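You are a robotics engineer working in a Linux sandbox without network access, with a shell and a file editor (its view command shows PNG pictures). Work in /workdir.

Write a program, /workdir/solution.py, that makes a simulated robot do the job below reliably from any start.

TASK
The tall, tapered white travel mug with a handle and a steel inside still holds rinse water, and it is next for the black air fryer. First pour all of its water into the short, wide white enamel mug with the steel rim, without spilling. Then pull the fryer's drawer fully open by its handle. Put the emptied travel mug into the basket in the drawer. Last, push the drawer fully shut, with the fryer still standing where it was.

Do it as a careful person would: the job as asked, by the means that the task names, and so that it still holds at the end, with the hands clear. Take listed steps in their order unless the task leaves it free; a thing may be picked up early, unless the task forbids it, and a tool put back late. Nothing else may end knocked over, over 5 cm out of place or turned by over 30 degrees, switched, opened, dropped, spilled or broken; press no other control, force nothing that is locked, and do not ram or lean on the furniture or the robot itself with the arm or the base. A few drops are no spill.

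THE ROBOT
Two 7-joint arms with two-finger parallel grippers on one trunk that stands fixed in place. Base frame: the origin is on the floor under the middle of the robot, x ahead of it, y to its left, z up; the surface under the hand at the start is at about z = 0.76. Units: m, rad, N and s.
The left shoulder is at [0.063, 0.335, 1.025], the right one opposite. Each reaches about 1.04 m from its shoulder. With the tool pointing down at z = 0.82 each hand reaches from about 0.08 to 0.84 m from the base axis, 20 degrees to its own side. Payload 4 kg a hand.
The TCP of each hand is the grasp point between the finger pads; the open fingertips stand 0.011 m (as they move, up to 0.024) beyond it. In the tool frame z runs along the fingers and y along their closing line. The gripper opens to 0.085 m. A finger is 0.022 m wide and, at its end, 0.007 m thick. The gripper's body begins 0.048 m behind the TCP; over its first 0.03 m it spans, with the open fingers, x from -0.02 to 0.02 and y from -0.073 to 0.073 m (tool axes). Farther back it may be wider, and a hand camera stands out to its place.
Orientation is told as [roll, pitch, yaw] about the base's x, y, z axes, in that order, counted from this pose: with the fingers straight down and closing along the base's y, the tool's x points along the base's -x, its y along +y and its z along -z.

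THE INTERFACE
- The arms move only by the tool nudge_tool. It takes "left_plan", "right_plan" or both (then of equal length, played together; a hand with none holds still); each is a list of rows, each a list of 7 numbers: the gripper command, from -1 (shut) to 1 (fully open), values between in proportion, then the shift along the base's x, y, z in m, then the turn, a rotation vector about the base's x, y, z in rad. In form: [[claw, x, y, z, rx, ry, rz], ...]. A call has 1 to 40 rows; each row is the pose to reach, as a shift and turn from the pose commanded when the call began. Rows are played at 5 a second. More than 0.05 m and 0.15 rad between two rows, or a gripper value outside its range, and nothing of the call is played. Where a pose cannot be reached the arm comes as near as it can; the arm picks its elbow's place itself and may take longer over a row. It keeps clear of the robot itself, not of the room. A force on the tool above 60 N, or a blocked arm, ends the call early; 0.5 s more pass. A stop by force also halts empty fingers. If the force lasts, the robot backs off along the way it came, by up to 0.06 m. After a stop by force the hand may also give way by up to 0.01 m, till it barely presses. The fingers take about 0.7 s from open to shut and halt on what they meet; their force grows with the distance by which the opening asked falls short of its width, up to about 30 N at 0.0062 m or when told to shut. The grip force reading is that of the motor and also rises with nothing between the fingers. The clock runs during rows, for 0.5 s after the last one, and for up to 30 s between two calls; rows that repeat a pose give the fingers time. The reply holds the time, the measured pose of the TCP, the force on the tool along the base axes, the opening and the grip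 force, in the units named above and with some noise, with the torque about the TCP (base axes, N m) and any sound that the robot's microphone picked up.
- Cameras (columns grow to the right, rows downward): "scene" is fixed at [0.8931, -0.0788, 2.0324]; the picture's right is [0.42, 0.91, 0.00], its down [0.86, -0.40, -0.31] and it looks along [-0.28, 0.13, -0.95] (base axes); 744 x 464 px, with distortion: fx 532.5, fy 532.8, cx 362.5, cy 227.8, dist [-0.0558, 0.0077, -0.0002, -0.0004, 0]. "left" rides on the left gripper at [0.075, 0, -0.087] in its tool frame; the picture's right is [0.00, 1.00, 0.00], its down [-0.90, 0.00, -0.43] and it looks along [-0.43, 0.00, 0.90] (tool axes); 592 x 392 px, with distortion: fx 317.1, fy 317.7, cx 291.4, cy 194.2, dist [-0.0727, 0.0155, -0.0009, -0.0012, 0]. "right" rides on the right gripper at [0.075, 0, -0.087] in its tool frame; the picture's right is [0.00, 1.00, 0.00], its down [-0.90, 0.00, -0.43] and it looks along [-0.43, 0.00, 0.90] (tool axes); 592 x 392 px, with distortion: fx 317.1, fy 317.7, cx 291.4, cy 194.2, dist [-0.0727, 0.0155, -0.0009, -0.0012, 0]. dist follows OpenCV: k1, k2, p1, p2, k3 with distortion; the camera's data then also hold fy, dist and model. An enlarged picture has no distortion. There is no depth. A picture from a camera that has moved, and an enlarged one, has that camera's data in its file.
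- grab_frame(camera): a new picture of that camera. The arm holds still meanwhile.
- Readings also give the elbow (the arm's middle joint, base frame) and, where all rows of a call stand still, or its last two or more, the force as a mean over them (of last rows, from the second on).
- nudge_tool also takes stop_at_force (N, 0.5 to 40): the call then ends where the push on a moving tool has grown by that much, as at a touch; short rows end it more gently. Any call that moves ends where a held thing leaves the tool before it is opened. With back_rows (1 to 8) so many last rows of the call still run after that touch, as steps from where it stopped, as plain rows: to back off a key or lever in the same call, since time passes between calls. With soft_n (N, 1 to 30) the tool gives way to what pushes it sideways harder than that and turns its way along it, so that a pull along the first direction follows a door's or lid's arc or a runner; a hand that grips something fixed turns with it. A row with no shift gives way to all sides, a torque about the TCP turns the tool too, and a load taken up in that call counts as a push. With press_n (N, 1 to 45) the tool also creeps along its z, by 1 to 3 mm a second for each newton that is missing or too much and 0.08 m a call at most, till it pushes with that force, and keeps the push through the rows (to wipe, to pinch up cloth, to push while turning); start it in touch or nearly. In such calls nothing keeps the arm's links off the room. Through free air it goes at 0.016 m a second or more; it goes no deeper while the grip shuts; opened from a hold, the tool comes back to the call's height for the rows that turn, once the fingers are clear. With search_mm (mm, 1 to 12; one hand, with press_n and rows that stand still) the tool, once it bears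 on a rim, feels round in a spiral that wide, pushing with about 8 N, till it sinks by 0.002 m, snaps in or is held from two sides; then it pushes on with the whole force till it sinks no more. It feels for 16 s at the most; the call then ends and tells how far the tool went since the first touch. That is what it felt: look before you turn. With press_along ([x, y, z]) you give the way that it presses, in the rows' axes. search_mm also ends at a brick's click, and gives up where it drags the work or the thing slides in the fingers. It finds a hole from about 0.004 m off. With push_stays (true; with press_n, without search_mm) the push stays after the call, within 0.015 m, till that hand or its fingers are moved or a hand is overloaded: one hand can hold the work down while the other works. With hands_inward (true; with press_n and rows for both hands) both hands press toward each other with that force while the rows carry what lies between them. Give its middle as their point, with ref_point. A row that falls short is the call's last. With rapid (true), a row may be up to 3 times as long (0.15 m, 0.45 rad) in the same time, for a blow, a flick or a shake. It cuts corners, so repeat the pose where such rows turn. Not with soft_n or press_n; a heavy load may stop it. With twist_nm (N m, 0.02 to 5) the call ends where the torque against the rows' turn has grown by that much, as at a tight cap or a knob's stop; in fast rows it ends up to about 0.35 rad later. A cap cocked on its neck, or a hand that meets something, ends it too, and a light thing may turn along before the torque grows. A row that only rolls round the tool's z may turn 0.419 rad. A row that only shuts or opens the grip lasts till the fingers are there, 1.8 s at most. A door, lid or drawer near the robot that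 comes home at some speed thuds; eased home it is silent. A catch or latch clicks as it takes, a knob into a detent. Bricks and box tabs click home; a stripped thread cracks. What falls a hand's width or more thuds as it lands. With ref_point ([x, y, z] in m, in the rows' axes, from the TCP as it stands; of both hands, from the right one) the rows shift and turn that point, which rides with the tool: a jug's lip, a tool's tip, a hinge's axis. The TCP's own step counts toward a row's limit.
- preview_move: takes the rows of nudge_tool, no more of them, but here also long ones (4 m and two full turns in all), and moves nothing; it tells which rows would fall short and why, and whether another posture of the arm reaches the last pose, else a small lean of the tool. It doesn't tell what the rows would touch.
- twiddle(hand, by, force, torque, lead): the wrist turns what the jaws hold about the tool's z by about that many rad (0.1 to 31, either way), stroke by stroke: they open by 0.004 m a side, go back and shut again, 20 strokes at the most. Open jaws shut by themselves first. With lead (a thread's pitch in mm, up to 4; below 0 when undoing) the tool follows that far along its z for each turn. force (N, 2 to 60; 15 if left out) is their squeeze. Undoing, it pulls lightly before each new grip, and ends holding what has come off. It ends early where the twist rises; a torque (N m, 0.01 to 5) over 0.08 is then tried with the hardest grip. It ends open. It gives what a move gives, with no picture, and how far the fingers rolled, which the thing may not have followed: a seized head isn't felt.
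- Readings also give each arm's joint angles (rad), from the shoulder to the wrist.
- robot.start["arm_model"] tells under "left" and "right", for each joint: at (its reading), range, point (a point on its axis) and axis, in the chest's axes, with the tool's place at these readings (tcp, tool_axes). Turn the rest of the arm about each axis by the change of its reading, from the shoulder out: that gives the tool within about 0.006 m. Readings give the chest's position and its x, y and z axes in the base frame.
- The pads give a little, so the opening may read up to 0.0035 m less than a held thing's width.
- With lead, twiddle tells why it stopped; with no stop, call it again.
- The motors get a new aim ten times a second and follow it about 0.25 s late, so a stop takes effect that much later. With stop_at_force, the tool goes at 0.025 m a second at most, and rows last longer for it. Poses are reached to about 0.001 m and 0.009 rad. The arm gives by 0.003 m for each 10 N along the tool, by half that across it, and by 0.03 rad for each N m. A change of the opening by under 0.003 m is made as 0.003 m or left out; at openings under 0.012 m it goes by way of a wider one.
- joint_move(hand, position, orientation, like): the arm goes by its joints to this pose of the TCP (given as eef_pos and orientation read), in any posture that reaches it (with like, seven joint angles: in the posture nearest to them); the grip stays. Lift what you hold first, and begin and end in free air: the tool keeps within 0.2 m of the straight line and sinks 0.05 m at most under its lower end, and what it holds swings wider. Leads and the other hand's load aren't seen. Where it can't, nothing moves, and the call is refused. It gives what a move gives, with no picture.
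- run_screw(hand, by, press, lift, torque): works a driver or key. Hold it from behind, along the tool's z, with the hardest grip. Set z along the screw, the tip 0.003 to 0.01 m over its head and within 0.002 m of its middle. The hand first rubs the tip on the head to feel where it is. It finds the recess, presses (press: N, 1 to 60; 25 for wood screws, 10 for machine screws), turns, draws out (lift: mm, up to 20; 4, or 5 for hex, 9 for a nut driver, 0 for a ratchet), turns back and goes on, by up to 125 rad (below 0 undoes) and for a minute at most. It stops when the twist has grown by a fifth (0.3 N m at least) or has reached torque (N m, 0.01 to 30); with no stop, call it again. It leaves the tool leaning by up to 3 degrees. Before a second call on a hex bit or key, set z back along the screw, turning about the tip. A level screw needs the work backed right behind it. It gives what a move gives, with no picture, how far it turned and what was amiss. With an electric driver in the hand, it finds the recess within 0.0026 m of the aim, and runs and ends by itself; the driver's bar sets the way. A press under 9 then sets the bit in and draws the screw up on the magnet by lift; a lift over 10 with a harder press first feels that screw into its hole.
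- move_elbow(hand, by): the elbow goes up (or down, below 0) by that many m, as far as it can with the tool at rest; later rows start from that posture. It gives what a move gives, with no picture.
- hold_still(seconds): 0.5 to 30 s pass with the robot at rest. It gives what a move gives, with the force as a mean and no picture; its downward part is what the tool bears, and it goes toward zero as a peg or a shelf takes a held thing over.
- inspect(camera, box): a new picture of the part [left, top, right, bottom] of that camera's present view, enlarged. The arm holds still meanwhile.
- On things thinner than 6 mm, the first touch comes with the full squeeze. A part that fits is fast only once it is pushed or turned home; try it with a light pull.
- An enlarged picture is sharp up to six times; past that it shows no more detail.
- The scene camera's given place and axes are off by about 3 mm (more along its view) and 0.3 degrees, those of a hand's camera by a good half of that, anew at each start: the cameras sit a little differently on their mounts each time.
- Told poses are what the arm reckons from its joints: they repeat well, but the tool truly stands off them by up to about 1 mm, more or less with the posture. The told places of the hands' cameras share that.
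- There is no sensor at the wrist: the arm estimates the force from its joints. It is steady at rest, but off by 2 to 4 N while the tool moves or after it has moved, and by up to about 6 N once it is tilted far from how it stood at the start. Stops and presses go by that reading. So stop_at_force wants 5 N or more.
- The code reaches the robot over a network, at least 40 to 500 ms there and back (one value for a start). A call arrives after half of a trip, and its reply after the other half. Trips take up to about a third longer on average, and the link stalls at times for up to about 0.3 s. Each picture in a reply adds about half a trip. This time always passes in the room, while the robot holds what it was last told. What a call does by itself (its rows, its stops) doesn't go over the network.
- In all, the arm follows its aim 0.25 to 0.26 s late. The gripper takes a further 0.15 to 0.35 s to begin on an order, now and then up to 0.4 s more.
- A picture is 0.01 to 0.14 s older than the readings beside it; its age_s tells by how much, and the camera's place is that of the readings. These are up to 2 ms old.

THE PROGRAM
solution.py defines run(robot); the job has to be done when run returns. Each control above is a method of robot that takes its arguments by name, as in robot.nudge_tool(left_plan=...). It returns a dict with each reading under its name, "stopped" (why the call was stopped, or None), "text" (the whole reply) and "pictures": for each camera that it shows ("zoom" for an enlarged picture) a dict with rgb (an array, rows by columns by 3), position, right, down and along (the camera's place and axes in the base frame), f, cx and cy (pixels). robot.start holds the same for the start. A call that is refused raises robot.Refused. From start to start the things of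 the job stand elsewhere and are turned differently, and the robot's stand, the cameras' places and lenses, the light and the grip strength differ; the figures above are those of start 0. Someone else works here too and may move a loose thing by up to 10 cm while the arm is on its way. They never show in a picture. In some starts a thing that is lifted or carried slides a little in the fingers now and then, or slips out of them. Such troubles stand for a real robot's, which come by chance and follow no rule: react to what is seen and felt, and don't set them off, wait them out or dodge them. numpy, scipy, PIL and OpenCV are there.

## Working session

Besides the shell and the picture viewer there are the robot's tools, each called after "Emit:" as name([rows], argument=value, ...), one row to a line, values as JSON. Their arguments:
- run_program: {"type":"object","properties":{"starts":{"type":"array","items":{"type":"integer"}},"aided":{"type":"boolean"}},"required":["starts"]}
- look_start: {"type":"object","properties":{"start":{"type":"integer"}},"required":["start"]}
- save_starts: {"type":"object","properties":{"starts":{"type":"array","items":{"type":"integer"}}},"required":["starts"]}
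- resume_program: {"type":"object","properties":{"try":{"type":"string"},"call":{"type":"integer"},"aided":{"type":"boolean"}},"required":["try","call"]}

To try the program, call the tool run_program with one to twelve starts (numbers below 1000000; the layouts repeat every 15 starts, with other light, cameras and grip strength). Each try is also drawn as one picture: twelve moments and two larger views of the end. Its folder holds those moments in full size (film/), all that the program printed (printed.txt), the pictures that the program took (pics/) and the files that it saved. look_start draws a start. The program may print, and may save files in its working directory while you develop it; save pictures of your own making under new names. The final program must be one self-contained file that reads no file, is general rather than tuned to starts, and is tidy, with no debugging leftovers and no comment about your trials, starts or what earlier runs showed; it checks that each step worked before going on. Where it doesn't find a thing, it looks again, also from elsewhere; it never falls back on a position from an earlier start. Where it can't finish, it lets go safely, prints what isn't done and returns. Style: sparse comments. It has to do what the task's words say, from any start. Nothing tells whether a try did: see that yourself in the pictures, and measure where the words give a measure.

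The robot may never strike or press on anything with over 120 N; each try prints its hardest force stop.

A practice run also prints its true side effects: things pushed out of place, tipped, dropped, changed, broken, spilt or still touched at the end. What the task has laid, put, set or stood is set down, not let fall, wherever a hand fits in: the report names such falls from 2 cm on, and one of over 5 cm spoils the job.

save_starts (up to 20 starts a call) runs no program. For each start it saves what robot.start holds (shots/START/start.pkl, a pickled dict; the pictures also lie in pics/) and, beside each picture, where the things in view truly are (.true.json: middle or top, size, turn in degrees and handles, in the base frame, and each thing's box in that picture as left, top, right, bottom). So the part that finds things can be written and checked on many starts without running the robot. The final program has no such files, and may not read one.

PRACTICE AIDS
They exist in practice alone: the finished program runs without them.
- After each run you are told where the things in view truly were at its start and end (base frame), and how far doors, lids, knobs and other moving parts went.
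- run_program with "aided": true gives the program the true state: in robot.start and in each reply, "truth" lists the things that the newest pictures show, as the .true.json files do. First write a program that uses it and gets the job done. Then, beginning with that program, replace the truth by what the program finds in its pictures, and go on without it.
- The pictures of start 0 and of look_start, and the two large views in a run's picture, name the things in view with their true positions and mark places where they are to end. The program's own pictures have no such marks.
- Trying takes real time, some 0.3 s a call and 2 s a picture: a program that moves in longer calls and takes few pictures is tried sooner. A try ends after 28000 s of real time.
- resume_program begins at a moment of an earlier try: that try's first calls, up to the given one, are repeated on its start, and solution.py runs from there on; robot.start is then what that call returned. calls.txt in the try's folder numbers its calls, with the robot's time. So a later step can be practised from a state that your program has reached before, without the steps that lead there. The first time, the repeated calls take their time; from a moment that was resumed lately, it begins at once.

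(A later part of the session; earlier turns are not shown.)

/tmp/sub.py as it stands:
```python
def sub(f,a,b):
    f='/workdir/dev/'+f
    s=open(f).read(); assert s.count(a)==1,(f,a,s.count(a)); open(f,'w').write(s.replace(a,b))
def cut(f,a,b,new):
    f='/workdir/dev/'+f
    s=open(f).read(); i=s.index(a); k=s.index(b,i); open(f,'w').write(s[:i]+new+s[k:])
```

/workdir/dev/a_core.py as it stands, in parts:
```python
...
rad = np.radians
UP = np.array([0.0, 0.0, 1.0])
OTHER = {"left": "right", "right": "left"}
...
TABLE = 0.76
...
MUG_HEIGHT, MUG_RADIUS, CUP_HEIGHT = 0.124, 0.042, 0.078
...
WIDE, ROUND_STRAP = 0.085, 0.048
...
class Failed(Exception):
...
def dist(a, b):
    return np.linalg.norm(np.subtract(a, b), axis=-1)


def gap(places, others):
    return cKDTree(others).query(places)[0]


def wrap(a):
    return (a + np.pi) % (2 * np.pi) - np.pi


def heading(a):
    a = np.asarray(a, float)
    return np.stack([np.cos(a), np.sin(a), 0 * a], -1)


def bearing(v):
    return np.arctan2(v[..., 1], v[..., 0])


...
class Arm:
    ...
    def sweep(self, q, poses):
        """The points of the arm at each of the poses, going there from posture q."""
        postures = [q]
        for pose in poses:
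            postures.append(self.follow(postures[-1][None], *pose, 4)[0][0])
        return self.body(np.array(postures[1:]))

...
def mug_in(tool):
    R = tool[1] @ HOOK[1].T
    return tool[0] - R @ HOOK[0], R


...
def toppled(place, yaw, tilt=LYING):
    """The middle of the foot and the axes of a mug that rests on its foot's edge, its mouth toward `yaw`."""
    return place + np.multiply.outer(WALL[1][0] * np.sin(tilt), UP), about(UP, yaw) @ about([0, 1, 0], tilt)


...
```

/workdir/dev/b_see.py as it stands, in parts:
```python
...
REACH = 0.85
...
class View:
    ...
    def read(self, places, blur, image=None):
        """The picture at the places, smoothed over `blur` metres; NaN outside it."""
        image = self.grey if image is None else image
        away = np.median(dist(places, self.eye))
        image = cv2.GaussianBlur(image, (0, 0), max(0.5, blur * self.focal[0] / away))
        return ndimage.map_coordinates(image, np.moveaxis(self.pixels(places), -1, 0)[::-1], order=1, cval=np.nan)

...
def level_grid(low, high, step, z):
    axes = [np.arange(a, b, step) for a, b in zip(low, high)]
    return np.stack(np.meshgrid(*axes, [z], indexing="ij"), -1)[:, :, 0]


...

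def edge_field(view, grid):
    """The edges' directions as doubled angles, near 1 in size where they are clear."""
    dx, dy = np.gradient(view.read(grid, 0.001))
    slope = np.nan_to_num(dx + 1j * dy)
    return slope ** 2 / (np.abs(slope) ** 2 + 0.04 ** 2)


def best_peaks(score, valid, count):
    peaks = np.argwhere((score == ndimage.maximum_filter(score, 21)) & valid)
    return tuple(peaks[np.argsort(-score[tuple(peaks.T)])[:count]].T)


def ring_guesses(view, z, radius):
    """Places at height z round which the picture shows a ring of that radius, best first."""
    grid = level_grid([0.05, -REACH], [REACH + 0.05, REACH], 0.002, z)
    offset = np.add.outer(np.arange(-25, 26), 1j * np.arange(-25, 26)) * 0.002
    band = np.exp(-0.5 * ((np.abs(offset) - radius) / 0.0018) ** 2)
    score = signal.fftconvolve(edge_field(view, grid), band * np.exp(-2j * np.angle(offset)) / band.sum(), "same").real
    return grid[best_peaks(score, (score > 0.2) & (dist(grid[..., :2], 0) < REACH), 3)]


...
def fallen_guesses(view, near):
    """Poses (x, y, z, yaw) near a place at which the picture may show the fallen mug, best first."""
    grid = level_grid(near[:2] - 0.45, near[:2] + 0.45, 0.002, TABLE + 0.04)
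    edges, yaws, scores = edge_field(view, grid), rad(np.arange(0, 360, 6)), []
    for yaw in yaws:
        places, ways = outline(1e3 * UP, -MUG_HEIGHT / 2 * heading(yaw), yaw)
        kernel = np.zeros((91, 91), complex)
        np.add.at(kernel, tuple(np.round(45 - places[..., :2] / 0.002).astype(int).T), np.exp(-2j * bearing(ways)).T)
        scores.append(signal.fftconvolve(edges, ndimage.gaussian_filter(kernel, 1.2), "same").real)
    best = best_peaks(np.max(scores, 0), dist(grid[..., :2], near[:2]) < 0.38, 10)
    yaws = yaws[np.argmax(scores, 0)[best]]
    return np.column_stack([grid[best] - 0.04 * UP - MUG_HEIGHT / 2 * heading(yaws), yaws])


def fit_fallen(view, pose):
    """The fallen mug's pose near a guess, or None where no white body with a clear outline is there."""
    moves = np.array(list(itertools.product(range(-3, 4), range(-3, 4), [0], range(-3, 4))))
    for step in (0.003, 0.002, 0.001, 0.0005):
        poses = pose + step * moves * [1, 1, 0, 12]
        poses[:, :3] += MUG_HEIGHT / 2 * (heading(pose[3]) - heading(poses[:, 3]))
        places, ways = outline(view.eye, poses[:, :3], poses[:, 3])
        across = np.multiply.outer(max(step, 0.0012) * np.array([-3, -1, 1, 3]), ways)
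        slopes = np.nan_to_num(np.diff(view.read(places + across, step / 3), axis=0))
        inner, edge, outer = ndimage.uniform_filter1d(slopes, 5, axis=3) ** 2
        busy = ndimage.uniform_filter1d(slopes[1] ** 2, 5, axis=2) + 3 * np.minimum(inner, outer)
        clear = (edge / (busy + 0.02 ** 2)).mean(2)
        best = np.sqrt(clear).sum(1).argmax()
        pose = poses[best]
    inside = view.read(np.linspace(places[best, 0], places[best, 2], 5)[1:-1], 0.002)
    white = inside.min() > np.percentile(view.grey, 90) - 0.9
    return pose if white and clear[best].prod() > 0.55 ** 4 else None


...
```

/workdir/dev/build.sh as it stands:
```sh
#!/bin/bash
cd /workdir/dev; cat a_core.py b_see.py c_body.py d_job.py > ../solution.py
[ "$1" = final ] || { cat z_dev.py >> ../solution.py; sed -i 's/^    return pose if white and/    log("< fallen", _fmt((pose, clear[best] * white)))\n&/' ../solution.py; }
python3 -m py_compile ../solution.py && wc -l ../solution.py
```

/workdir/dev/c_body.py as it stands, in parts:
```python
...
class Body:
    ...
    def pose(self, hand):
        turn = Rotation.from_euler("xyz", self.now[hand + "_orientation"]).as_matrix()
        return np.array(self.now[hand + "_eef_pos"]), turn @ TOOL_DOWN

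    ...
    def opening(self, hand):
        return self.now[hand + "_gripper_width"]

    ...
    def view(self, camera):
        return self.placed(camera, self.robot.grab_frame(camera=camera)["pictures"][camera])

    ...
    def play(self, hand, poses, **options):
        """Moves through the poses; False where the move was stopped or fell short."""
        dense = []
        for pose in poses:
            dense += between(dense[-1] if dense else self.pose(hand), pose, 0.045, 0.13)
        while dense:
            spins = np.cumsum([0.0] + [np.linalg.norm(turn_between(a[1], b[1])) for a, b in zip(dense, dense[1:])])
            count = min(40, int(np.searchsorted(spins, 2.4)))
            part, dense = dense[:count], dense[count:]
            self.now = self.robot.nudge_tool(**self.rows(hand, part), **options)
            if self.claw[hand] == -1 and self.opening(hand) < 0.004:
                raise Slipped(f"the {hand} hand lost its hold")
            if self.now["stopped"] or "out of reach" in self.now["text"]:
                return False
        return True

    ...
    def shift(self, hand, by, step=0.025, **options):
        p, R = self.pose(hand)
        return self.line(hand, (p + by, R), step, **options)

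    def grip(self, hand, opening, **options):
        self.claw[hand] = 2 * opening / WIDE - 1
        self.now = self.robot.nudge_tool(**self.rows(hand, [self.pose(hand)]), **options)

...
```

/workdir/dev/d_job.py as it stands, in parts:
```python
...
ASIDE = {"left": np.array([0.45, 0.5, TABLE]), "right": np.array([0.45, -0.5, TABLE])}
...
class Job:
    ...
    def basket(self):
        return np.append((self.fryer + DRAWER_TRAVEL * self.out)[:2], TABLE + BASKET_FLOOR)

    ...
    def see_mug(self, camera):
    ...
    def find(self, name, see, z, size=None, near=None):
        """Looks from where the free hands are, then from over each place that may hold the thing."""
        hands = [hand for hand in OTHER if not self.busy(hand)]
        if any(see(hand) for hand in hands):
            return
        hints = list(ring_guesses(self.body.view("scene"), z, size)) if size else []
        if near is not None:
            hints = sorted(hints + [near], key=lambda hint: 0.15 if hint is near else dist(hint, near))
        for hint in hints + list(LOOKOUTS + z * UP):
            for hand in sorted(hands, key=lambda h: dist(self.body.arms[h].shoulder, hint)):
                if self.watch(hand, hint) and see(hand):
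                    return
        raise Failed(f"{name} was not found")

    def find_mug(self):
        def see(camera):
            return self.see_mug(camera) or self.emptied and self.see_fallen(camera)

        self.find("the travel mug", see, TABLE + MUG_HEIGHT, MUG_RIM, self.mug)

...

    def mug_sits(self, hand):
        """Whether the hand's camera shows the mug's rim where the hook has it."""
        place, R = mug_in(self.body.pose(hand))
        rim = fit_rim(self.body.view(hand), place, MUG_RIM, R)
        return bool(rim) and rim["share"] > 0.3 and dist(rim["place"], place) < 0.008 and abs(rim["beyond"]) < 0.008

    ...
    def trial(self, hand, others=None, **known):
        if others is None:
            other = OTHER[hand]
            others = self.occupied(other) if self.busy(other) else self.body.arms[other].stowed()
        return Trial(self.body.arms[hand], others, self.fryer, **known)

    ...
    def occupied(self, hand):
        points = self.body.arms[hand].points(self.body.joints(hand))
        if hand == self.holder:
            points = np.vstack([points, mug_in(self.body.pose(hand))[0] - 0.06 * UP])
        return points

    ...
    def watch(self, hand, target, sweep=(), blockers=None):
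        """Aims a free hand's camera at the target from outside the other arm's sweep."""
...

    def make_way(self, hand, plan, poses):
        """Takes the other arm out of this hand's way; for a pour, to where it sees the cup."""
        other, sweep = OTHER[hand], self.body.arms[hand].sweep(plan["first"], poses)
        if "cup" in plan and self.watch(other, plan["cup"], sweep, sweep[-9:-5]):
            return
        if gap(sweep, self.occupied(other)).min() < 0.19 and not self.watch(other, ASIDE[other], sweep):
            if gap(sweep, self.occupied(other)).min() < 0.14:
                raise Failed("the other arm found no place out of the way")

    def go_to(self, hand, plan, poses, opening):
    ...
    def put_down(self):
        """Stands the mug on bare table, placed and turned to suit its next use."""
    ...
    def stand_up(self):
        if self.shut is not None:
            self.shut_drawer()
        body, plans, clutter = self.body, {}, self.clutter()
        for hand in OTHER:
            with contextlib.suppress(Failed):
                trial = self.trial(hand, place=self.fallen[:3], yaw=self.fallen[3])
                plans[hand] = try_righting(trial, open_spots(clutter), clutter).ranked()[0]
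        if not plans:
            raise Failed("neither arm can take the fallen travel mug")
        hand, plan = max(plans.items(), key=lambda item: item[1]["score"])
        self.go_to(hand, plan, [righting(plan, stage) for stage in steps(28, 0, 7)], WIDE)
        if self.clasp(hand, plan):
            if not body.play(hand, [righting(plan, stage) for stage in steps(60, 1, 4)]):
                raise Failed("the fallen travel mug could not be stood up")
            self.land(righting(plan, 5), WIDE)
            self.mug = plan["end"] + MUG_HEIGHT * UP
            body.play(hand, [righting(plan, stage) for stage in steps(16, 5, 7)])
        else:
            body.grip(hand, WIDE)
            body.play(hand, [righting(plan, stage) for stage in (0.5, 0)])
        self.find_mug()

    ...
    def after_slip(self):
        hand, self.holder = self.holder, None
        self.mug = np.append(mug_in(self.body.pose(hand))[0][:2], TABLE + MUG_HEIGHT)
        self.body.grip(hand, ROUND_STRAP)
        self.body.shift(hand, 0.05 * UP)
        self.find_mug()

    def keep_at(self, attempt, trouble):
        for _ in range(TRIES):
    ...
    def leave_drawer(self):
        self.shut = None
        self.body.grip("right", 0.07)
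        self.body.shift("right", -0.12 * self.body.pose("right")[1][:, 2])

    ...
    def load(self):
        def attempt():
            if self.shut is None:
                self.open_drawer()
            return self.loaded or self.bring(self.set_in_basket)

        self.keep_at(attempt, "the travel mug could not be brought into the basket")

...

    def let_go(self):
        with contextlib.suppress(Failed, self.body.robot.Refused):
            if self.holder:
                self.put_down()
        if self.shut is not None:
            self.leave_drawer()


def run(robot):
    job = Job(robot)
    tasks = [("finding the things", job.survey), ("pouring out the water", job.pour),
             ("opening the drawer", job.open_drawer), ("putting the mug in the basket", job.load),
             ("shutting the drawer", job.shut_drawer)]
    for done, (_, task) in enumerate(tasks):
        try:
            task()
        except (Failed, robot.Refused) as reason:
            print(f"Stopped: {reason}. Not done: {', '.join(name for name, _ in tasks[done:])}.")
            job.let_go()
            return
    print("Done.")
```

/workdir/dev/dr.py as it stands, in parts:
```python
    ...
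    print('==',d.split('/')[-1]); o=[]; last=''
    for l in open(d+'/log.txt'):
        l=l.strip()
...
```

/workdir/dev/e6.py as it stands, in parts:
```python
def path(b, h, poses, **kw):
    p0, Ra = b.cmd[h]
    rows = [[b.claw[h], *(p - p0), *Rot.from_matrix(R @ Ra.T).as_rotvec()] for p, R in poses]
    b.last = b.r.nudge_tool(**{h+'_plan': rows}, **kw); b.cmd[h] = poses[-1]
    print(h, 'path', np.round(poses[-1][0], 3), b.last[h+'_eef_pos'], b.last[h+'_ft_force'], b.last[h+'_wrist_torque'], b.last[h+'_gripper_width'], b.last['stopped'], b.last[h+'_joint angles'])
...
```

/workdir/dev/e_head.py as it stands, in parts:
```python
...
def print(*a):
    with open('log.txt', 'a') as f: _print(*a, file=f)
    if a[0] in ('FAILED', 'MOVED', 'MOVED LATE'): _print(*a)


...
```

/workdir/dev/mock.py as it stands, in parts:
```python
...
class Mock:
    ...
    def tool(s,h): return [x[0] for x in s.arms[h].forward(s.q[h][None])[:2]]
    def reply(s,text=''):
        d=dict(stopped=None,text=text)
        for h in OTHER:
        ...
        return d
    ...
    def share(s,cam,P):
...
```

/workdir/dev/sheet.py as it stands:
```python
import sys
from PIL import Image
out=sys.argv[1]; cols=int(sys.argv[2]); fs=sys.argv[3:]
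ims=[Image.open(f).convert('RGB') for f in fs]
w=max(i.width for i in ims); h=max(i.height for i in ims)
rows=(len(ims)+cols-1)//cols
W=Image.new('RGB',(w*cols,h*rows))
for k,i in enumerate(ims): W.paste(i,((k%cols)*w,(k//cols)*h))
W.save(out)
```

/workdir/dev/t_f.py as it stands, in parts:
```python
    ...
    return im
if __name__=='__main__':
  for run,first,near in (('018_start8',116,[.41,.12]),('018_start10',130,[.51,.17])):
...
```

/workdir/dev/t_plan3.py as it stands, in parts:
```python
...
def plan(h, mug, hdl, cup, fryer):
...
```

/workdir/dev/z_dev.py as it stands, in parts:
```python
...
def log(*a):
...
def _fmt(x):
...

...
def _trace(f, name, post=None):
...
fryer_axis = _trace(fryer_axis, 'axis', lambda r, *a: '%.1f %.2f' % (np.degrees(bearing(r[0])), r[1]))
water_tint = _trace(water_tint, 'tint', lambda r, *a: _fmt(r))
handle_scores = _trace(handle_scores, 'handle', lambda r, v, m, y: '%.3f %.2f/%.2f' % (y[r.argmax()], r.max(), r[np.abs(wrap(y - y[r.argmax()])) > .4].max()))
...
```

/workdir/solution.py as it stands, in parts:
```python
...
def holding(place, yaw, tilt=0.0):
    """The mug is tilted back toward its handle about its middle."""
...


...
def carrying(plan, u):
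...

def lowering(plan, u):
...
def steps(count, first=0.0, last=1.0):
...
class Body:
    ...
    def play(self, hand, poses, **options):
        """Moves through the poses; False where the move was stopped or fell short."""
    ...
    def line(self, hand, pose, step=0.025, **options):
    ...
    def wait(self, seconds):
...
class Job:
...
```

View /tmp/s.png

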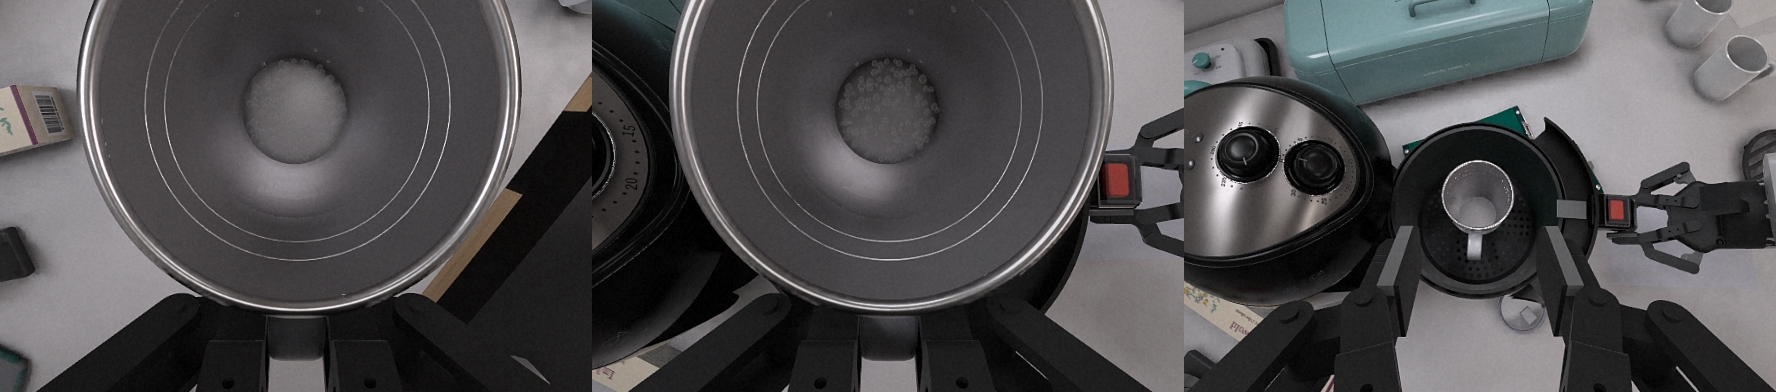

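```bash
cd /workdir/dev; mkdir -p bak2; cp a_core.py b_see.py c_body.py d_job.py bak2/; cat > /tmp/ed.py <<'E'
exec(open('/tmp/sub.py').read())
sub('b_see.py','''    moves = np.array(list(itertools.product(range(-3, 4), range(-3, 4), [0], range(-3, 4))))
''','''    moves = np.array(list(itertools.product(range(-3, 4), range(-3, 4), [0], range(-3, 4))))
    blueness = np.log(view.rgb + 15) @ np.float32([-1, -1, 2])
''')
sub('b_see.py','''        across = np.multiply.outer(max(step, 0.0012) * np.array([-3, -1, 1, 3]), ways)
        slopes = np.nan_to_num(np.diff(view.read(places + across, step / 3), axis=0))
        inner, edge, outer = ndimage.uniform_filter1d(slopes, 5, axis=3) ** 2
        busy = ndimage.uniform_filter1d(slopes[1] ** 2, 5, axis=2) + 3 * np.minimum(inner, outer)
''','''        across = places + np.multiply.outer(max(step, 0.0012) * np.array([-3, -1, 1, 3]), ways)
        slopes = np.nan_to_num(np.diff([view.read(across, step / 3), view.read(across, 0.001, blueness)], axis=1))
        inner, edge, outer = (ndimage.uniform_filter1d(slopes, 5, axis=4) ** 2).sum(0)
        busy = ndimage.uniform_filter1d((slopes[:, 1] ** 2).sum(0), 5, axis=2) + 3 * np.minimum(inner, outer)
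''')
sub('b_see.py','''def edge_field(''','''def light_share(view, place, radius):
    grid = level_grid(place[:2] - radius, place[:2] + radius, 0.003, place[2])
    return np.mean(view.read(grid[dist(grid, place) < radius], 0.002) > np.percentile(view.grey, 90) - 1.1)


def edge_field(''')
sub('b_see.py','grid = level_grid([0.05, -REACH], [REACH + 0.05, REACH], 0.002, z)','grid = level_grid([0.05, -REACH], [REACH + 0.05, REACH], 0.002, z)')
sub('b_see.py','''    return grid[best_peaks(score, (score > 0.2) & (dist(grid[..., :2], 0) < REACH), 3)]''',
'''    return grid[best_peaks(score, (score > 0.2) & within_reach(grid), 3)]''')
sub('b_see.py','''def edge_field(''','''def within_reach(places):
    return (places[..., 0] > 0.17) & (dist(places[..., :2], 0) < REACH)


def edge_field(''')
sub('b_see.py','''dist(grid[..., :2], near[:2]) < 0.38, 10)''','''(dist(grid[..., :2], near[:2]) < 0.38) & within_reach(grid), 10)''')
sub('c_body.py','''            if self.claw[hand] == -1 and self.opening(hand) < 0.004:
''','''            if self.claw[hand] == -1 and (self.opening(hand) < 0.004 or "left the tool" in self.now["text"]):
''')
sub('d_job.py','''            for hand in sorted(hands, key=lambda h: dist(self.body.arms[h].shoulder, hint)):
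''','''            nearest = sorted(hands, key=lambda h: dist(self.body.arms[h].shoulder, hint))
            for hand in nearest if abs(hint[1]) < 0.2 else nearest[:1]:
''')
sub('d_job.py','''        if gap(sweep, self.occupied(other)).min() < 0.19 and not self.watch(other, ASIDE[other], sweep):
            if gap(sweep, self.occupied(other)).min() < 0.14:
                raise Failed("the other arm found no place out of the way")
''','''        if gap(sweep, self.occupied(other)).min() < 0.19:
            self.step_aside(other, sweep)
        if gap(sweep, self.occupied(other)).min() < 0.14:
            raise Failed("the other arm found no place out of the way")
''')
sub('d_job.py','''    def make_way(self, hand, plan, poses):''','''    def step_aside(self, hand, sweep):
        if not self.watch(hand, ASIDE[hand], sweep) and self.watch(OTHER[hand], ASIDE[OTHER[hand]]):
            self.watch(hand, ASIDE[hand], sweep)

    def make_way(self, hand, plan, poses):''')
sub('d_job.py','''        other = OTHER[hand]
        self.watch(other, ASIDE[other], self.body.arms[hand].sweep(plan["first"], poses))
''','''        self.step_aside(OTHER[hand], self.body.arms[hand].sweep(plan["first"], poses))
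''')
sub('d_job.py','''        self.body.shift(hand, 0.05 * UP)
        self.find_mug()
''','''        self.body.shift(hand, 0.05 * UP)
        if self.shut is None or not self.see_loaded():
            self.find_mug()
''')
sub('d_job.py','''    def mug_sits(self, hand):''','''    def see_loaded(self):
        """Whether the light mug shows in the black basket."""
        place = self.basket() + MUG_HEIGHT * UP
        self.loaded = self.watch("left", place) and light_share(self.body.view("left"), place, 0.07) > 0.15
        return self.loaded

    def mug_sits(self, hand):''')
sub('d_job.py','''        self.mug = plan["end"]
        if not (self.watch(hand, self.mug) and self.see_mug(hand)):
            raise Failed("the travel mug was not seen standing in the basket")
        return True
''','''        if not self.see_loaded():
            raise Failed("the travel mug was not seen in the basket")
        return True
''')
cut('d_job.py','    def let_go(self):','def run(robot)','''    def let_go(self):
        body = self.body
        with contextlib.suppress(Failed, body.robot.Refused):
            if self.holder and self.fallen is None:
                self.put_down()
        with contextlib.suppress(Failed, body.robot.Refused):
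            if self.holder:
                body.shift(self.holder, (TABLE - body.pose(self.holder)[0][2]) * UP, 0.005, stop_at_force=6)
                body.grip(self.holder, WIDE)
                body.shift(self.holder, 0.12 * UP)
        if self.shut is not None:
            self.leave_drawer()


''')
sub('z_dev.py',"water_tint = _trace(","light_share = _trace(light_share, 'light', lambda r, *a: _fmt(r))\nwater_tint = _trace(")
E
python3 /tmp/ed.py && ./build.sh; cat > /tmp/t.py <<'E'
exec(open('/workdir/dev/t_f.py').read().split('if __name__')[0])
import os
for d in sorted(glob.glob('/workdir/runs/02[3-9]*')):
    if not os.path.exists(d+'/log.txt'): continue
    L=open(d+'/log.txt').read()
    if '< set_in_basket True' not in L: continue
    m=re.findall(r'< fit \{place=\[(.*?)\]',L[:L.rindex('< set_in_basket True')])[-1]
    pl=np.array(eval(m)); p=sorted(glob.glob(d+'/pics/*_left.png'),key=lambda p:int(p.split('/')[-1].split('_')[0]))[-1]
    v=load(p); print(d[-12:],pl,[round(float(light_share(v,pl+o,.07)),2) for o in ([0,0,0],[.013,0,0],[0,.013,0])], 'dark ring', np.mean(v.read(pl+.06*heading(np.arange(60)/60*6.28),.002)>np.percentile(v.grey,90)-1.1).round(2))
E
python3 /tmp/t.py
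```

```text
1392 ../solution.py
/023_start11 [ 8.05e-01 -2.00e-04  9.32e-01] [0.46, 0.45, 0.47] dark ring 0.07
s/023_start8 [0.7536 0.     0.932 ] [0.46, 0.45, 0.48] dark ring 0.08
s/023_start9 [ 0.7486 -0.0496  0.932 ] [0.46, 0.45, 0.47] dark ring 0.05
s/024_start0 [0.7971 0.0464 0.932 ] [0.47, 0.45, 0.48] dark ring 0.08
s/024_start7 [0.761  0.0609 0.932 ] [0.45, 0.45, 0.46] dark ring 0.05
s/025_start7 [0.7596 0.0594 0.932 ] [0.45, 0.44, 0.46] dark ring 0.05
/026_start14 [0.8071 0.0519 0.932 ] [0.45, 0.45, 0.47] dark ring 0.05
/027_start13 [ 0.7521 -0.0019  0.932 ] [0.46, 0.45, 0.47] dark ring 0.05
s/027_start2 [ 0.7469 -0.0488  0.932 ] [0.45, 0.44, 0.46] dark ring 0.05
```

```bash
cd /workdir/dev; cat mock.py; cat e13.py
```

```text
import sys, pickle, time, traceback
for f in ('a_core','b_see','c_body','d_job'): exec(open(f'/workdir/dev/{f}.py').read())
S=[pickle.load(open(f'/workdir/shots/{i}/start.pkl','rb')) for i in range(15)]
class Refused(Exception): pass
class Mock:
    Refused=Refused
    def __init__(s,seed):
        r=s.rng=np.random.default_rng(seed); st=S[seed%15]; s.start=st; s.ev=[]
        s.arms={h:Arm(m,np.array(st['chest position'])) for h,m in st['arm_model'].items()}
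        s.q={h:np.array(st[h+'_joint angles']) for h in OTHER}; s.w=dict.fromkeys(OTHER,.085)
        s.off=o=np.array([r.choice([0,-.05]),r.choice([0,-.05,-.1]),0])
        while True:
            s.mug=o+[r.uniform(.31,.6),r.uniform(-.12,.28),.884]; s.cup=o+[r.uniform(.29,.5),r.uniform(-.36,-.03),.838]
            if dist(s.mug[:2],s.cup[:2])>.15: break
        s.yaw=r.uniform(-np.pi,np.pi); s.out=heading(rad(-113.4)); s.button=o+[.820,.131,.953]; s.slide=0
        s.holder=None; s.drawer=False; s.water=True; s.moves=[r.choice(['mug1','mug2','mug2','cup','cup',''])]; s.takes=0; s.near=9; s.travel=0; s.desc=(s.mug.round(2)[:2].tolist(),round(np.degrees(s.yaw)),s.cup.round(2)[:2].tolist(),o[:2].tolist(),str(s.moves[0]))
    def tool(s,h): return [x[0] for x in s.arms[h].forward(s.q[h][None])[:2]]
    def reply(s,text=''):
        d=dict(stopped=None,text=text)
        for h in OTHER:
            p,R=s.tool(h); d[h+'_eef_pos']=p; d[h+'_orientation']=Rotation.from_matrix(R@TOOL_DOWN).as_euler('xyz'); d[h+'_joint angles']=s.q[h]; d[h+'_gripper_width']=s.w[h]
        return d
    def shove(s,P,other):
        for _ in range(100):
            N=P+s.rng.uniform(.04,.1)*heading(s.rng.uniform(0,7))
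            if dist(N[:2],other[:2])>.12 and N[0]>.285+s.off[0] and dist(N[:2],(s.button-.159*s.out+s.slide*s.out)[:2])>.2: return N
        return P
    def tick(s,h):
        b={k:s.arms[k].body(s.q[k][None])[0] for k in OTHER}; s.near=min(s.near,gap(b['left'],b['right']).min())
        p,R=s.tool(h)
        if s.holder==h:
            s.mug,M=mug_in((p,R)); s.yaw=bearing(M[:,0])
            if M[2,2]<-.2:
                if dist(s.mug[:2],s.cup[:2])>.06: s.ev.append('SPILL')
                s.water=False
            if 'cup' in s.moves and dist(s.mug[:2],s.cup[:2])<.1: s.moves=[]; s.cup=s.shove(s.cup,s.home); s.ev.append('cup->%s'%s.cup.round(2)[:2])
        elif not s.holder and dist(p,s.mug)<.09 and ('mug1' if s.water else 'mug2') in s.moves and s.takes==(0 if s.water else 1) and s.armed:
            s.moves=[]; s.mug=s.shove(s.mug,s.cup); s.yaw+=s.rng.uniform(-.3,.3); s.ev.append('mug->%s'%s.mug.round(2)[:2])
        if dist(p,s.mug)>.2: s.armed=True
        if s.drawer and h=='right': s.slide=(p-s.button)@s.out-.036
    armed=False
    def nudge_tool(s,stop_at_force=None,soft_n=None,**kw):
        (k,rows),=kw.items(); h=k[:-5]; p0,R0=s.tool(h); text=''
        for row in rows:
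            p=p0+row[1:4]; R=Rotation.from_rotvec(row[4:]).as_matrix()@R0
            if s.drawer and h=='right': p=p-max(0,(p-s.button)@s.out-.036-.235)*s.out
            q,miss=s.arms[h].follow(s.q[h][None],p,R,5); s.q[h]=q[0]; s.tick(h)
            if miss[0]>.004: text='out of reach'; s.ev.append('short'); break
        w=(row[0]+1)/2*.085; p,R=s.tool(h)
        if w<.001 and s.w[h]>.001:
            if dist(mug_in((p,R))[0],s.mug)<.01 and not s.holder: s.holder=h; w=.0128; s.takes+=1; s.home=s.mug; s.armed=False
            elif s.holder==h: w=.0128
            elif dist(p,s.button+(.036+s.slide)*s.out-.052*UP)<.01: s.drawer=True; w=.035
        elif w>.02:
            if s.holder==h: s.holder=None; s.mug=np.append(s.mug[:2],.884 if s.mug[2]<.9 else .932); s.armed=False
            if h=='right': s.drawer=False
        s.w[h]=w; return s.reply(text)
    def joint_move(s,hand,position,orientation,like):
        a=s.q[hand]; s.travel+=np.abs(like-a).max()
        for t in steps(4): s.q[hand]=a+(like-a)*t; s.tick(hand)
        return s.reply()
    def preview_move(s,**kw): return dict(text='')
    def hold_still(s,seconds): return s.reply()
    def share(s,cam,P):
        if cam=='scene': eye=np.array(s.start['pictures']['scene']['position']); ok=True
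        else: p,R=s.tool(cam); eye=p+R@CAMERA_IN_TOOL
        rim=P+.042*heading(np.arange(24)*np.pi/12)
        if cam!='scene':
            l=(rim-eye)@(R@about([0,1,0],-CAMERA_LEAN)); ok=(np.abs(l[:,1])<.9*l[:,2])&(l[:,0]<.6*l[:,2])&(-l[:,0]<.55*l[:,2])
        B=[np.vstack([s.arms[h].column,s.arms[h].body(s.q[h][None])[0]]) for h in OTHER if h!=cam]
        if s.holder: B.append(s.mug-np.outer([0,.04,.08],mug_in(s.tool(s.holder))[1][:,2]))
        return (ok&(gap(rim[:,None]+(eye-rim)[:,None]*np.linspace(.02,1,50)[:,None],np.vstack(B)).min(1)>.05)).mean()
class MJ(Job):
    def see_mug(s,cam):
        m=s.body.robot
        if m.share(cam,m.mug)<.75: return False
        s.mug,s.yaw=m.mug.copy(),wrap(m.yaw); return True
    def cup_seen_by(s,cam):
        m=s.body.robot
        if m.share(cam,m.cup)<(.35 if s.cup is not None and dist(s.cup,m.cup)<.015 else .75): m.ev.append('nocup') if m.holder and cam=='scene' else 0; return None
        return m.cup.copy()
    def see_fryer(s,cam):
        m=s.body.robot; s.button,s.out=m.button,m.out; s.fryer=m.button+BUTTON_TO_BASKET*m.out; return True
    def mug_sits(s,h): return dist(mug_in(s.body.pose(h))[0],s.body.robot.mug)<.01
    def holds_water(s): return s.body.robot.water
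Body.view=lambda s,c:s.robot
find_button=lambda m:m.button+m.slide*m.out
ring_guesses=lambda m,z,size:[m.mug if size==MUG_RIM else m.cup]
bare_table=lambda m:_bare(m)
mount_error=lambda *a:np.zeros(3)
def _bare(m):
    t=TABLE_GRID[...,:2]; o=m.off[:2]
    return ~((t[...,0]<.245+o[0])|(dist(t,o+[.64,.04])<.05)|(t[...,0]>.68+o[0])|(t[...,1]>.5+o[1])|(dist(t,m.mug[:2])<.08)|(dist(t,m.cup[:2])<.08))
Job=MJ; _print=print
def one(seed):
    global print
    m=Mock(seed); out=[]; print=lambda *a:out.append(a[0])
    try: run(m)
    except Exception: out.append(traceback.format_exc()[-700:])
    print=_print
    return seed,out[-1],m.desc,m.ev,m.near,m.travel,m.takes
if __name__=='__main__':
    from multiprocessing import Pool
    a,b=int(sys.argv[1]),int(sys.argv[2]); R=Pool(2).map(one,range(a,b),1); bad=0
    for seed,o,d,ev,near,tr,tk in R:
        if o!='Done.' or 'SPILL' in ev or near<.13: bad+=1; print(seed,o[9:].split(',')[0][-600:],d,list(dict.fromkeys(ev)),'near %.2f'%near)
    print('bad',bad,'of',len(R),'travel %.1f'%np.mean([r[5] for r in R]),'nocup',sum('nocup' in r[3] for r in R),'short',sum('short' in r[3] for r in R),'takes>2',sum(r[6]>2 for r in R))

TRIES = 30
_carry = Job.carry
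def _c(self, plan, back=False):
    if not hasattr(self, 'rng'): self.rng = np.random.default_rng(int(self.home[0] * 1e5) + SEED); self.drops = DROPS
    if self.emptied and self.drops and (self.shut is not None or self.rng.random() < 0.6):
        self.drops -= 1; b, h = self.body, self.holder
        u = self.rng.uniform(*URANGE) if self.shut is not None else self.rng.uniform(0.8, 1.0)
        b.play(h, [carrying(plan, x) for x in steps(int(20 * u) + 1, 0, u)])
        log('DROP', u, mug_in(b.pose(h))[0])
        b.grip(h, self.rng.uniform(0.025, 0.034)); b.wait(1.0); b.grip(h, 0.0)
        b.shift(h, 0.002 * UP)
        return b.play(h, [carrying(plan, x) for x in steps(12, u, 1)])
    return _carry(self, plan, back)
Job.carry = _c
SEED, DROPS, URANGE = 0, 4, (0.0, 0.3)
```

```bash
cd /workdir/dev; cat > /tmp/ed.py <<'E'
exec(open('/tmp/sub.py').read())
sub('mock.py',"s.holder=None; s.drawer=False;","s.lying=None; s.rel=None; s.slip=r.uniform(0,1.3) if len(sys.argv)>3 else 99; s.holder=None; s.drawer=False;")
sub('mock.py',"""        if s.holder==h:
            s.mug,M=mug_in((p,R));""","""        if s.holder==h and s.rel is not None: pass
        elif s.holder==h:
            if not s.water and mug_in((p,R))[1][2,2]>.9: s.slip-=dist(mug_in((p,R))[0],s.mug)
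            if s.slip<0:
                s.slip=99; s.holder=None; s.w[h]=0; s.lost=True; basket=s.button+(s.slide-.159)*s.out
                if s.slide>.2 and dist(s.mug[:2],basket[:2])<.08: s.mug=np.append(basket[:2],.932); s.ev.append('inbasket'); return
                for k in range(999):
                    y=s.rng.uniform(-np.pi,np.pi); mid=np.append(s.mug[:2],.76)+s.rng.uniform(0,.13+k*.001)*heading(s.rng.uniform(0,7))
                    if mid[0]>.3+s.off[0] and dist(mid[:2],s.cup[:2])>.11 and dist(mid[:2],basket[:2])>.19 and dist(mid[:2],(s.button-.159*s.out)[:2])>.2: break
                s.lying=np.append(mid-.0614*heading(y),y); s.mug=mid+.05*UP; s.ev.append('slip%s%s'%(s.lying.round(2),'D' if s.slide>.2 else '')); return
            s.mug,M=mug_in((p,R));""")
sub('mock.py',"""            if miss[0]>.004:""","""            if s.lost: s.lost=False; d=s.reply('left the tool'); d['stopped']='x'; return d
            if miss[0]>.004:""")
sub('mock.py',"    armed=False\n","    armed=lost=False\n")
sub('mock.py',"""            if dist(mug_in((p,R))[0],s.mug)<.01 and not s.holder:""","""            if s.rel is not None and s.holder==h: w=.075
            elif s.lying is not None and dist(p,s.mug)<.06:
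                f,M=toppled(s.lying[:3],s.lying[3]); s.rel=(R.T@(f-p),R.T@M); s.holder=h; w=.075
            elif dist(mug_in((p,R))[0],s.mug)<.01 and not s.holder:""")
sub('mock.py',"""            if s.holder==h: s.holder=None; s.mug=""","""            if s.holder==h and s.rel is not None:
                f,M=p+R@s.rel[0],R@s.rel[1]; s.rel=s.holder=None; f[2]=.76
                if M[2,2]>.9: s.lying=None; s.mug=f+.124*UP; s.yaw=wrap(bearing(M[:,0])+s.rng.choice([-1,1])*rad(60))
                else: s.lying=np.append(f,bearing(M[:,2])); s.mug=f+.0614*heading(s.lying[3])+.05*UP; s.ev.append('relaid')
            elif s.holder==h: s.holder=None; s.mug=""")
sub('mock.py',"""        if m.share(cam,m.mug)<.75: return False
        s.mug,s.yaw=m.mug.copy(),wrap(m.yaw); return True
""","""        if m.lying is not None or m.share(cam,m.mug)<.75: return False
        s.mug,s.yaw,s.fallen=m.mug.copy(),wrap(m.yaw),None; return True
    def see_fallen(s,cam):
        m=s.body.robot
        if m.lying is None or m.share(cam,m.mug)<.95 or dist(m.tool(cam)[0],m.mug)>.45: return False
        s.fallen=m.lying.copy(); return True
""")
sub('mock.py',"mount_error=lambda","light_share=lambda m,p,r:float(m.holder is None and dist(m.mug,p)<.05)\nmount_error=lambda")
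sub('mock.py',"elif not s.holder and dist(p,s.mug)<.09","elif not s.holder and s.lying is None and dist(p,s.mug)<.09")
sub('mock.py',"'takes>2',","'slips',sum(any(e[:4]=='slip' for e in r[3]) for r in R),'takes>2',")
E
python3 /tmp/ed.py; export OMP_NUM_THREADS=1; time timeout 570 python3 mock.py 0 90 slip
```

```text
7 neither arm can take the fallen travel mug. Not done: pouring out the water ([0.52, 0.14], 134, [0.29, -0.31], [-0.05, -0.05], 'mug2') ['slip[ 0.21 -0.48  0.76  0.57]'] near 0.19
63 neither arm can take the travel mug. Not done: pouring out the water ([0.6, -0.09], -118, [0.4, -0.34], [0.0, -0.05], 'mug1') ['mug->[ 0.65 -0.05]'] near 0.17
bad 2 of 90 travel 14.8 nocup 7 short 0 slips 60 takes>2 28
real	4m37.349s
user	8m58.872s
sys	0m9.378s
```

```bash
cd /workdir; python3 - <<'E'
import json,glob
for d in sorted(glob.glob('shots/*'),key=lambda s:int(s.split('/')[1])):
    f=glob.glob(d+'/pics/*scene.true.json')
    if not f: continue
    t=json.load(open(f[0])); t=t if isinstance(t,list) else t.get('things',t)
    t={x['name']:x for x in t}
    print(d,[(k[0],[round(c,3) for c in t[k]['centre'][:2]],t[k].get('yaw')) for k in ('travel mug','enamel mug','air fryer drawer') if k in t])
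E
```

```text
shots/0 [('t', [0.369, 0.175], 158.0), ('e', [0.341, -0.292], -171.0), ('a', [0.853, 0.206], None)]
shots/1 [('t', [0.319, 0.067], -139.0), ('e', [0.411, -0.096], -7.0), ('a', [0.803, 0.156], None)]
shots/2 [('t', [0.292, 0.152], 53.0), ('e', [0.315, -0.137], 66.0), ('a', [0.803, 0.106], None)]
shots/3 [('t', [0.469, 0.184], -92.0), ('e', [0.243, -0.128], 101.0), ('a', [0.803, 0.156], None)]
shots/4 [('t', [0.344, 0.013], 84.0), ('e', [0.367, -0.15], -167.0), ('a', [0.853, 0.156], None)]
shots/5 [('t', [0.321, 0.002], -85.0), ('e', [0.415, -0.366], -95.0), ('a', [0.803, 0.156], None)]
shots/6 [('t', [0.472, 0.116], 129.0), ('e', [0.294, -0.285], 9.0), ('a', [0.853, 0.206], None)]
shots/7 [('t', [0.349, -0.1], -63.0), ('e', [0.287, -0.355], -162.0), ('a', [0.803, 0.206], None)]
shots/8 [('t', [0.423, 0.128], 28.0), ('e', [0.269, -0.244], 153.0), ('a', [0.803, 0.156], None)]
shots/9 [('t', [0.566, 0.102], 150.0), ('e', [0.331, -0.185], -133.0), ('a', [0.803, 0.106], None)]
shots/10 [('t', [0.519, 0.166], -63.0), ('e', [0.272, -0.133], 170.0), ('a', [0.803, 0.156], None)]
shots/11 [('t', [0.305, 0.22], 53.0), ('e', [0.316, -0.043], 69.0), ('a', [0.853, 0.156], None)]
shots/12 [('t', [0.404, -0.025], 110.0), ('e', [0.403, -0.224], 160.0), ('a', [0.803, 0.206], None)]
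shots/13 [('t', [0.421, -0.064], 126.0), ('e', [0.273, -0.386], -64.0), ('a', [0.803, 0.156], None)]
shots/14 [('t', [0.318, -0.111], -176.0), ('e', [0.449, -0.267], -112.0), ('a', [0.853, 0.206], None)]
```

```bash
cd /workdir/dev; cat > e15.py <<'E'

_carry = Job.carry
def _c(self, plan, back=False):
    if not hasattr(self, 'us'): self.us = [0.12, 1.0]
    if self.emptied and self.us and self.shut is not None:
        b, h, u = self.body, self.holder, self.us.pop(0)
        b.play(h, [carrying(plan, x) for x in steps(int(20 * u) + 1, 0, u)])
        if u == 1: b.play(h, [lowering(plan, x) for x in steps(6, 0, 0.3)])
        p, R = b.pose(h); place, M = mug_in((p, R))
        if u < 1: b.line(h, holding(place - 0.08 * UP, bearing(M[:, 0]), -rad(45)))
        log('DROP', u, mug_in(b.pose(h))[0])
        b.grip(h, 0.075); b.wait(1.0); b.line(h, (p, R)); b.grip(h, 0.0)
        b.shift(h, 0.002 * UP)
    return _carry(self, plan, back)
Job.carry = _c
E
./build.sh; cat e15.py >> ../solution.py
```

```text
1392 ../solution.py
```

Emit:
run_program(starts=[4,10], aided=true)

```text
start 4: the program ran to its end; ended at 212 s after 111 calls; force stops 0; side effects: none; picture: runs/030_start4/film.png
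truly, at the start (base frame, m): travel mug middle [0.344, 0.013, 0.822], turned 84.0 degrees; enamel mug middle [0.367, -0.15, 0.799], turned -167.0 degrees; air fryer drawer middle [0.853, 0.156, 0.864], slid to 0.0 (shut 0.0, open 0.235)
truly, at the end (base frame, m): travel mug middle [0.491, 0.114, 0.792], turned -107.0 degrees; enamel mug middle [0.367, -0.15, 0.799], turned -167.0 degrees; air fryer drawer middle [0.853, 0.156, 0.864], slid to 0.0 (shut 0.0, open 0.235); button guard middle [0.82, 0.08, 0.956], slid to 0.0 (shut 0.0, open 0.022); basket release button middle [0.82, 0.081, 0.95], slid to -0.0 (shut 0.0, open 0.005); green silicone wrap middle [0.816, -0.101, 0.762], its own corners [[0.88, -0.201, 0.766], [0.864, 0.008, 0.766], [0.752, -0.001, 0.766], [0.769, -0.21, 0.766]], 100% lying open; basket catch middle [0.84, 0.126, 0.941], slid to -0.0 (shut 0.0, open 0.012); air fryer timer dial middle [0.847, 0.141, 1.045], turned to 0.0 degrees (shut 0.0, open 300.0); green silicone wrap hasp middle [0.807, 0.009, 0.774], turned to 128.0 degrees (shut 0.0, open -80.0); tumbler lid middle [0.642, -0.012, 0.768], turned -70.0 degrees; green silicone wrap hook bar middle [0.825, -0.216, 0.764], turned 95.0 degrees; green silicone wrap latch bar middle [0.807, 0.011, 0.764], turned 95.0 degrees; teal silicone wrap hasp middle [0.923, -0.137, 0.775], turned to 124.0 degrees (shut 0.0, open -80.0); teal silicone wrap latch bar middle [0.923, -0.138, 0.765], turned -89.0 degrees; teal silicone wrap middle [0.921, -0.027, 0.763], its own corners [[0.859, 0.076, 0.766], [0.863, -0.132, 0.768], [0.982, -0.129, 0.766], [0.978, 0.078, 0.766]], 100% lying open; air fryer temperature dial middle [0.869, 0.189, 1.066], turned to 0.0 degrees (shut 0.0, open 240.0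)
truly, parts that move: air fryer drawer slides from 0 (shut) to 235 (open) mm: 0 at the start, 0 to 235 on the way, 0 at the end; air fryer timer dial turns from 0 (shut) to 300 (open) degrees: 0 at the start, 0 to 0 on the way, 0 at the end; button guard slides from 0 (shut) to 22 (open) mm: 0 at the start, 0 to 0 on the way, 0 at the end; basket release button slides from 0 (shut) to 5 (open) mm: -0 at the start, -0 to -0 on the way, -0 at the end; air fryer temperature dial turns from 0 (shut) to 240 (open) degrees: 0 at the start, 0 to 0 on the way, 0 at the end; green silicone wrap hasp turns from 0 (shut) to -80 (open) degrees: 128 at the start, 128 to 128 on the way, 128 at the end; tape drum turns from 0 (shut) to 360 (open) degrees: -0 at the start, -0 to -0 on the way, -0 at the end; plotter hood turns from 0 (shut) to 105 (open) degrees: -0 at the start, -0 to -0 on the way, -0 at the end
Done.

start 10: the program ran to its end; ended at 209 s after 119 calls; force stops 0; side effects: none; picture: runs/030_start10/film.png
truly, at the start (base frame, m): travel mug middle [0.519, 0.166, 0.822], turned -63.0 degrees; enamel mug middle [0.272, -0.133, 0.799], turned 170.0 degrees; air fryer drawer middle [0.803, 0.156, 0.864], slid to 0.0 (shut 0.0, open 0.235)
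truly, at the end (base frame, m): travel mug middle [0.362, 0.126, 0.792], turned -147.0 degrees; enamel mug middle [0.272, -0.133, 0.799], turned 170.0 degrees; air fryer drawer middle [0.803, 0.156, 0.864], slid to 0.0 (shut 0.0, open 0.235); button guard middle [0.77, 0.08, 0.956], slid to 0.0 (shut 0.0, open 0.022); basket release button middle [0.77, 0.081, 0.95], slid to -0.0 (shut 0.0, open 0.005); green silicone wrap middle [0.766, -0.101, 0.762], its own corners [[0.83, -0.201, 0.766], [0.814, 0.008, 0.766], [0.702, -0.001, 0.766], [0.719, -0.21, 0.766]], 100% lying open; basket catch middle [0.79, 0.126, 0.941], slid to -0.0 (shut 0.0, open 0.012); air fryer timer dial middle [0.797, 0.141, 1.045], turned to 0.0 degrees (shut 0.0, open 300.0); green silicone wrap hasp middle [0.757, 0.009, 0.774], turned to 128.0 degrees (shut 0.0, open -80.0); green silicone wrap hook bar middle [0.775, -0.216, 0.764], turned 95.0 degrees; tumbler lid middle [0.592, -0.012, 0.768], turned -70.0 degrees; green silicone wrap latch bar middle [0.757, 0.011, 0.764], turned 95.0 degrees; teal silicone wrap hasp middle [0.873, -0.137, 0.775], turned to 124.0 degrees (shut 0.0, open -80.0); teal silicone wrap latch bar middle [0.873, -0.138, 0.765], turned -89.0 degrees; teal silicone wrap middle [0.871, -0.027, 0.763], its own corners [[0.809, 0.076, 0.766], [0.813, -0.132, 0.768], [0.932, -0.129, 0.766], [0.928, 0.078, 0.766]], 100% lying open; air fryer temperature dial middle [0.819, 0.189, 1.066], turned to 0.0 degrees (shut 0.0, open 240.0)
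truly, parts that move: air fryer drawer slides from 0 (shut) to 235 (open) mm: 0 at the start, 0 to 235 on the way, 0 at the end; air fryer temperature dial turns from 0 (shut) to 240 (open) degrees: 0 at the start, 0 to 0 on the way, 0 at the end; air fryer timer dial turns from 0 (shut) to 300 (open) degrees: 0 at the start, 0 to 0 on the way, 0 at the end; button guard slides from 0 (shut) to 22 (open) mm: 0 at the start, 0 to 0 on the way, 0 at the end; basket release button slides from 0 (shut) to 5 (open) mm: -0 at the start, -0 to -0 on the way, -0 at the end; green silicone wrap hasp turns from 0 (shut) to -80 (open) degrees: 128 at the start, 128 to 128 on the way, 128 at the end; tape drum turns from 0 (shut) to 360 (open) degrees: -0 at the start, -0 to -0 on the way, -0 at the end; teal silicone wrap hasp turns from 0 (shut) to -80 (open) degrees: 124 at the start, 124 to 124 on the way, 124 at the end
Done.
```

```bash
cd /workdir/runs; for r in 030_start4 030_start10; do grep -A14 DROP $r/log.txt | cut -c1-170; done; python3 /workdir/dev/sheet.py /tmp/s.png 2 $(ls 030_start4/pics/*_left.png | tail -1) $(ls 030_start10/pics/*_left.png | tail -1)
```

```text
DROP 0.12 [0.51008982 0.19009787 0.94275291]
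  # 91 176.8 nudge left [0.4447, 0.1909, 0.9565] F [0.8, 0.1, 0.2] w 0.0756  
  # 92 178.4 hold_ right [0.7116, -0.1659, 0.9009] F [-1.3, 3.2, 0.2] w 0.0353  
  # 93 181.4 nudge left [0.415, 0.1917, 0.9971] F [-1.1, 0.7, -0.1] w 0.0756  
  # 94 183.2 nudge left [0.4152, 0.1921, 0.9973] F [-1.1, 0.5, -0.2] w 0.0  
  # 95 184.0 nudge left [0.4156, 0.1919, 0.9991] F [-1.9, 0.9, -1.0] w 0.0  
> after_slip
  # 96 185.4 nudge left [0.4158, 0.192, 0.9998] F [-1.3, 0.9, -1.0] w 0.0476  
  # 97 186.6 nudge left [0.4157, 0.1915, 1.0494] F [-0.2, 1.4, -0.3] w 0.0476  
> watch left
< plan {room=0.600 cost=0.521 around=340 slant=15 away=0.380 roll=0 swivel=0 flip=0.000 score=0.079} 0.0s
< route len 1.88 direct 1.88 0.1s
  # 98 190.1 joint left [0.5592, 0.0964, 1.1307] F [-0.8, 2.1, -0.2] w 0.0476  
  # 99 193.2 joint left [0.6965, 0.0468, 1.1838] F [-0.7, 1.3, 0.2] w 0.0476  
< watch True 0.3s
DROP 0.12 [0.42702309 0.17920502 0.94381925]
  # 99 175.6 nudge left [0.438, 0.114, 0.957] F [-1.0, -0.3, 0.7] w 0.0749  
  # 100 177.2 hold_ right [0.6596, -0.1692, 0.9012] F [-5.0, 4.6, -2.3] w 0.0353  
  # 101 180.2 nudge left [0.4421, 0.0854, 0.9982] F [-0.5, -1.1, 0.4] w 0.0749  
  # 102 181.7 nudge left [0.4417, 0.0853, 0.9981] F [-0.9, -0.4, 0.5] w 0.0  
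  # 103 182.5 nudge left [0.4417, 0.0853, 0.9989] F [-1.4, -0.8, 0.2] w 0.0  
> after_slip
  # 104 183.9 nudge left [0.4416, 0.0854, 0.999] F [-1.5, -0.9, 0.0] w 0.0475  
  # 105 184.8 nudge left [0.4419, 0.0855, 1.0495] F [-0.7, 0.4, -1.0] w 0.0475  
> watch left
< plan {room=0.600 cost=0.386 around=340 slant=15 away=0.380 roll=-60 swivel=0 flip=0.000 score=0.214} 0.0s
< route len 1.06 direct 1.06 0.1s
  # 106 187.4 joint left [0.5575, 0.0447, 1.1055] F [-0.4, -0.7, -1.8] w 0.0475  
  # 107 189.8 joint left [0.6503, 0.0144, 1.1877] F [-1.5, -0.7, -0.1] w 0.0475  
< watch True 0.3s
```

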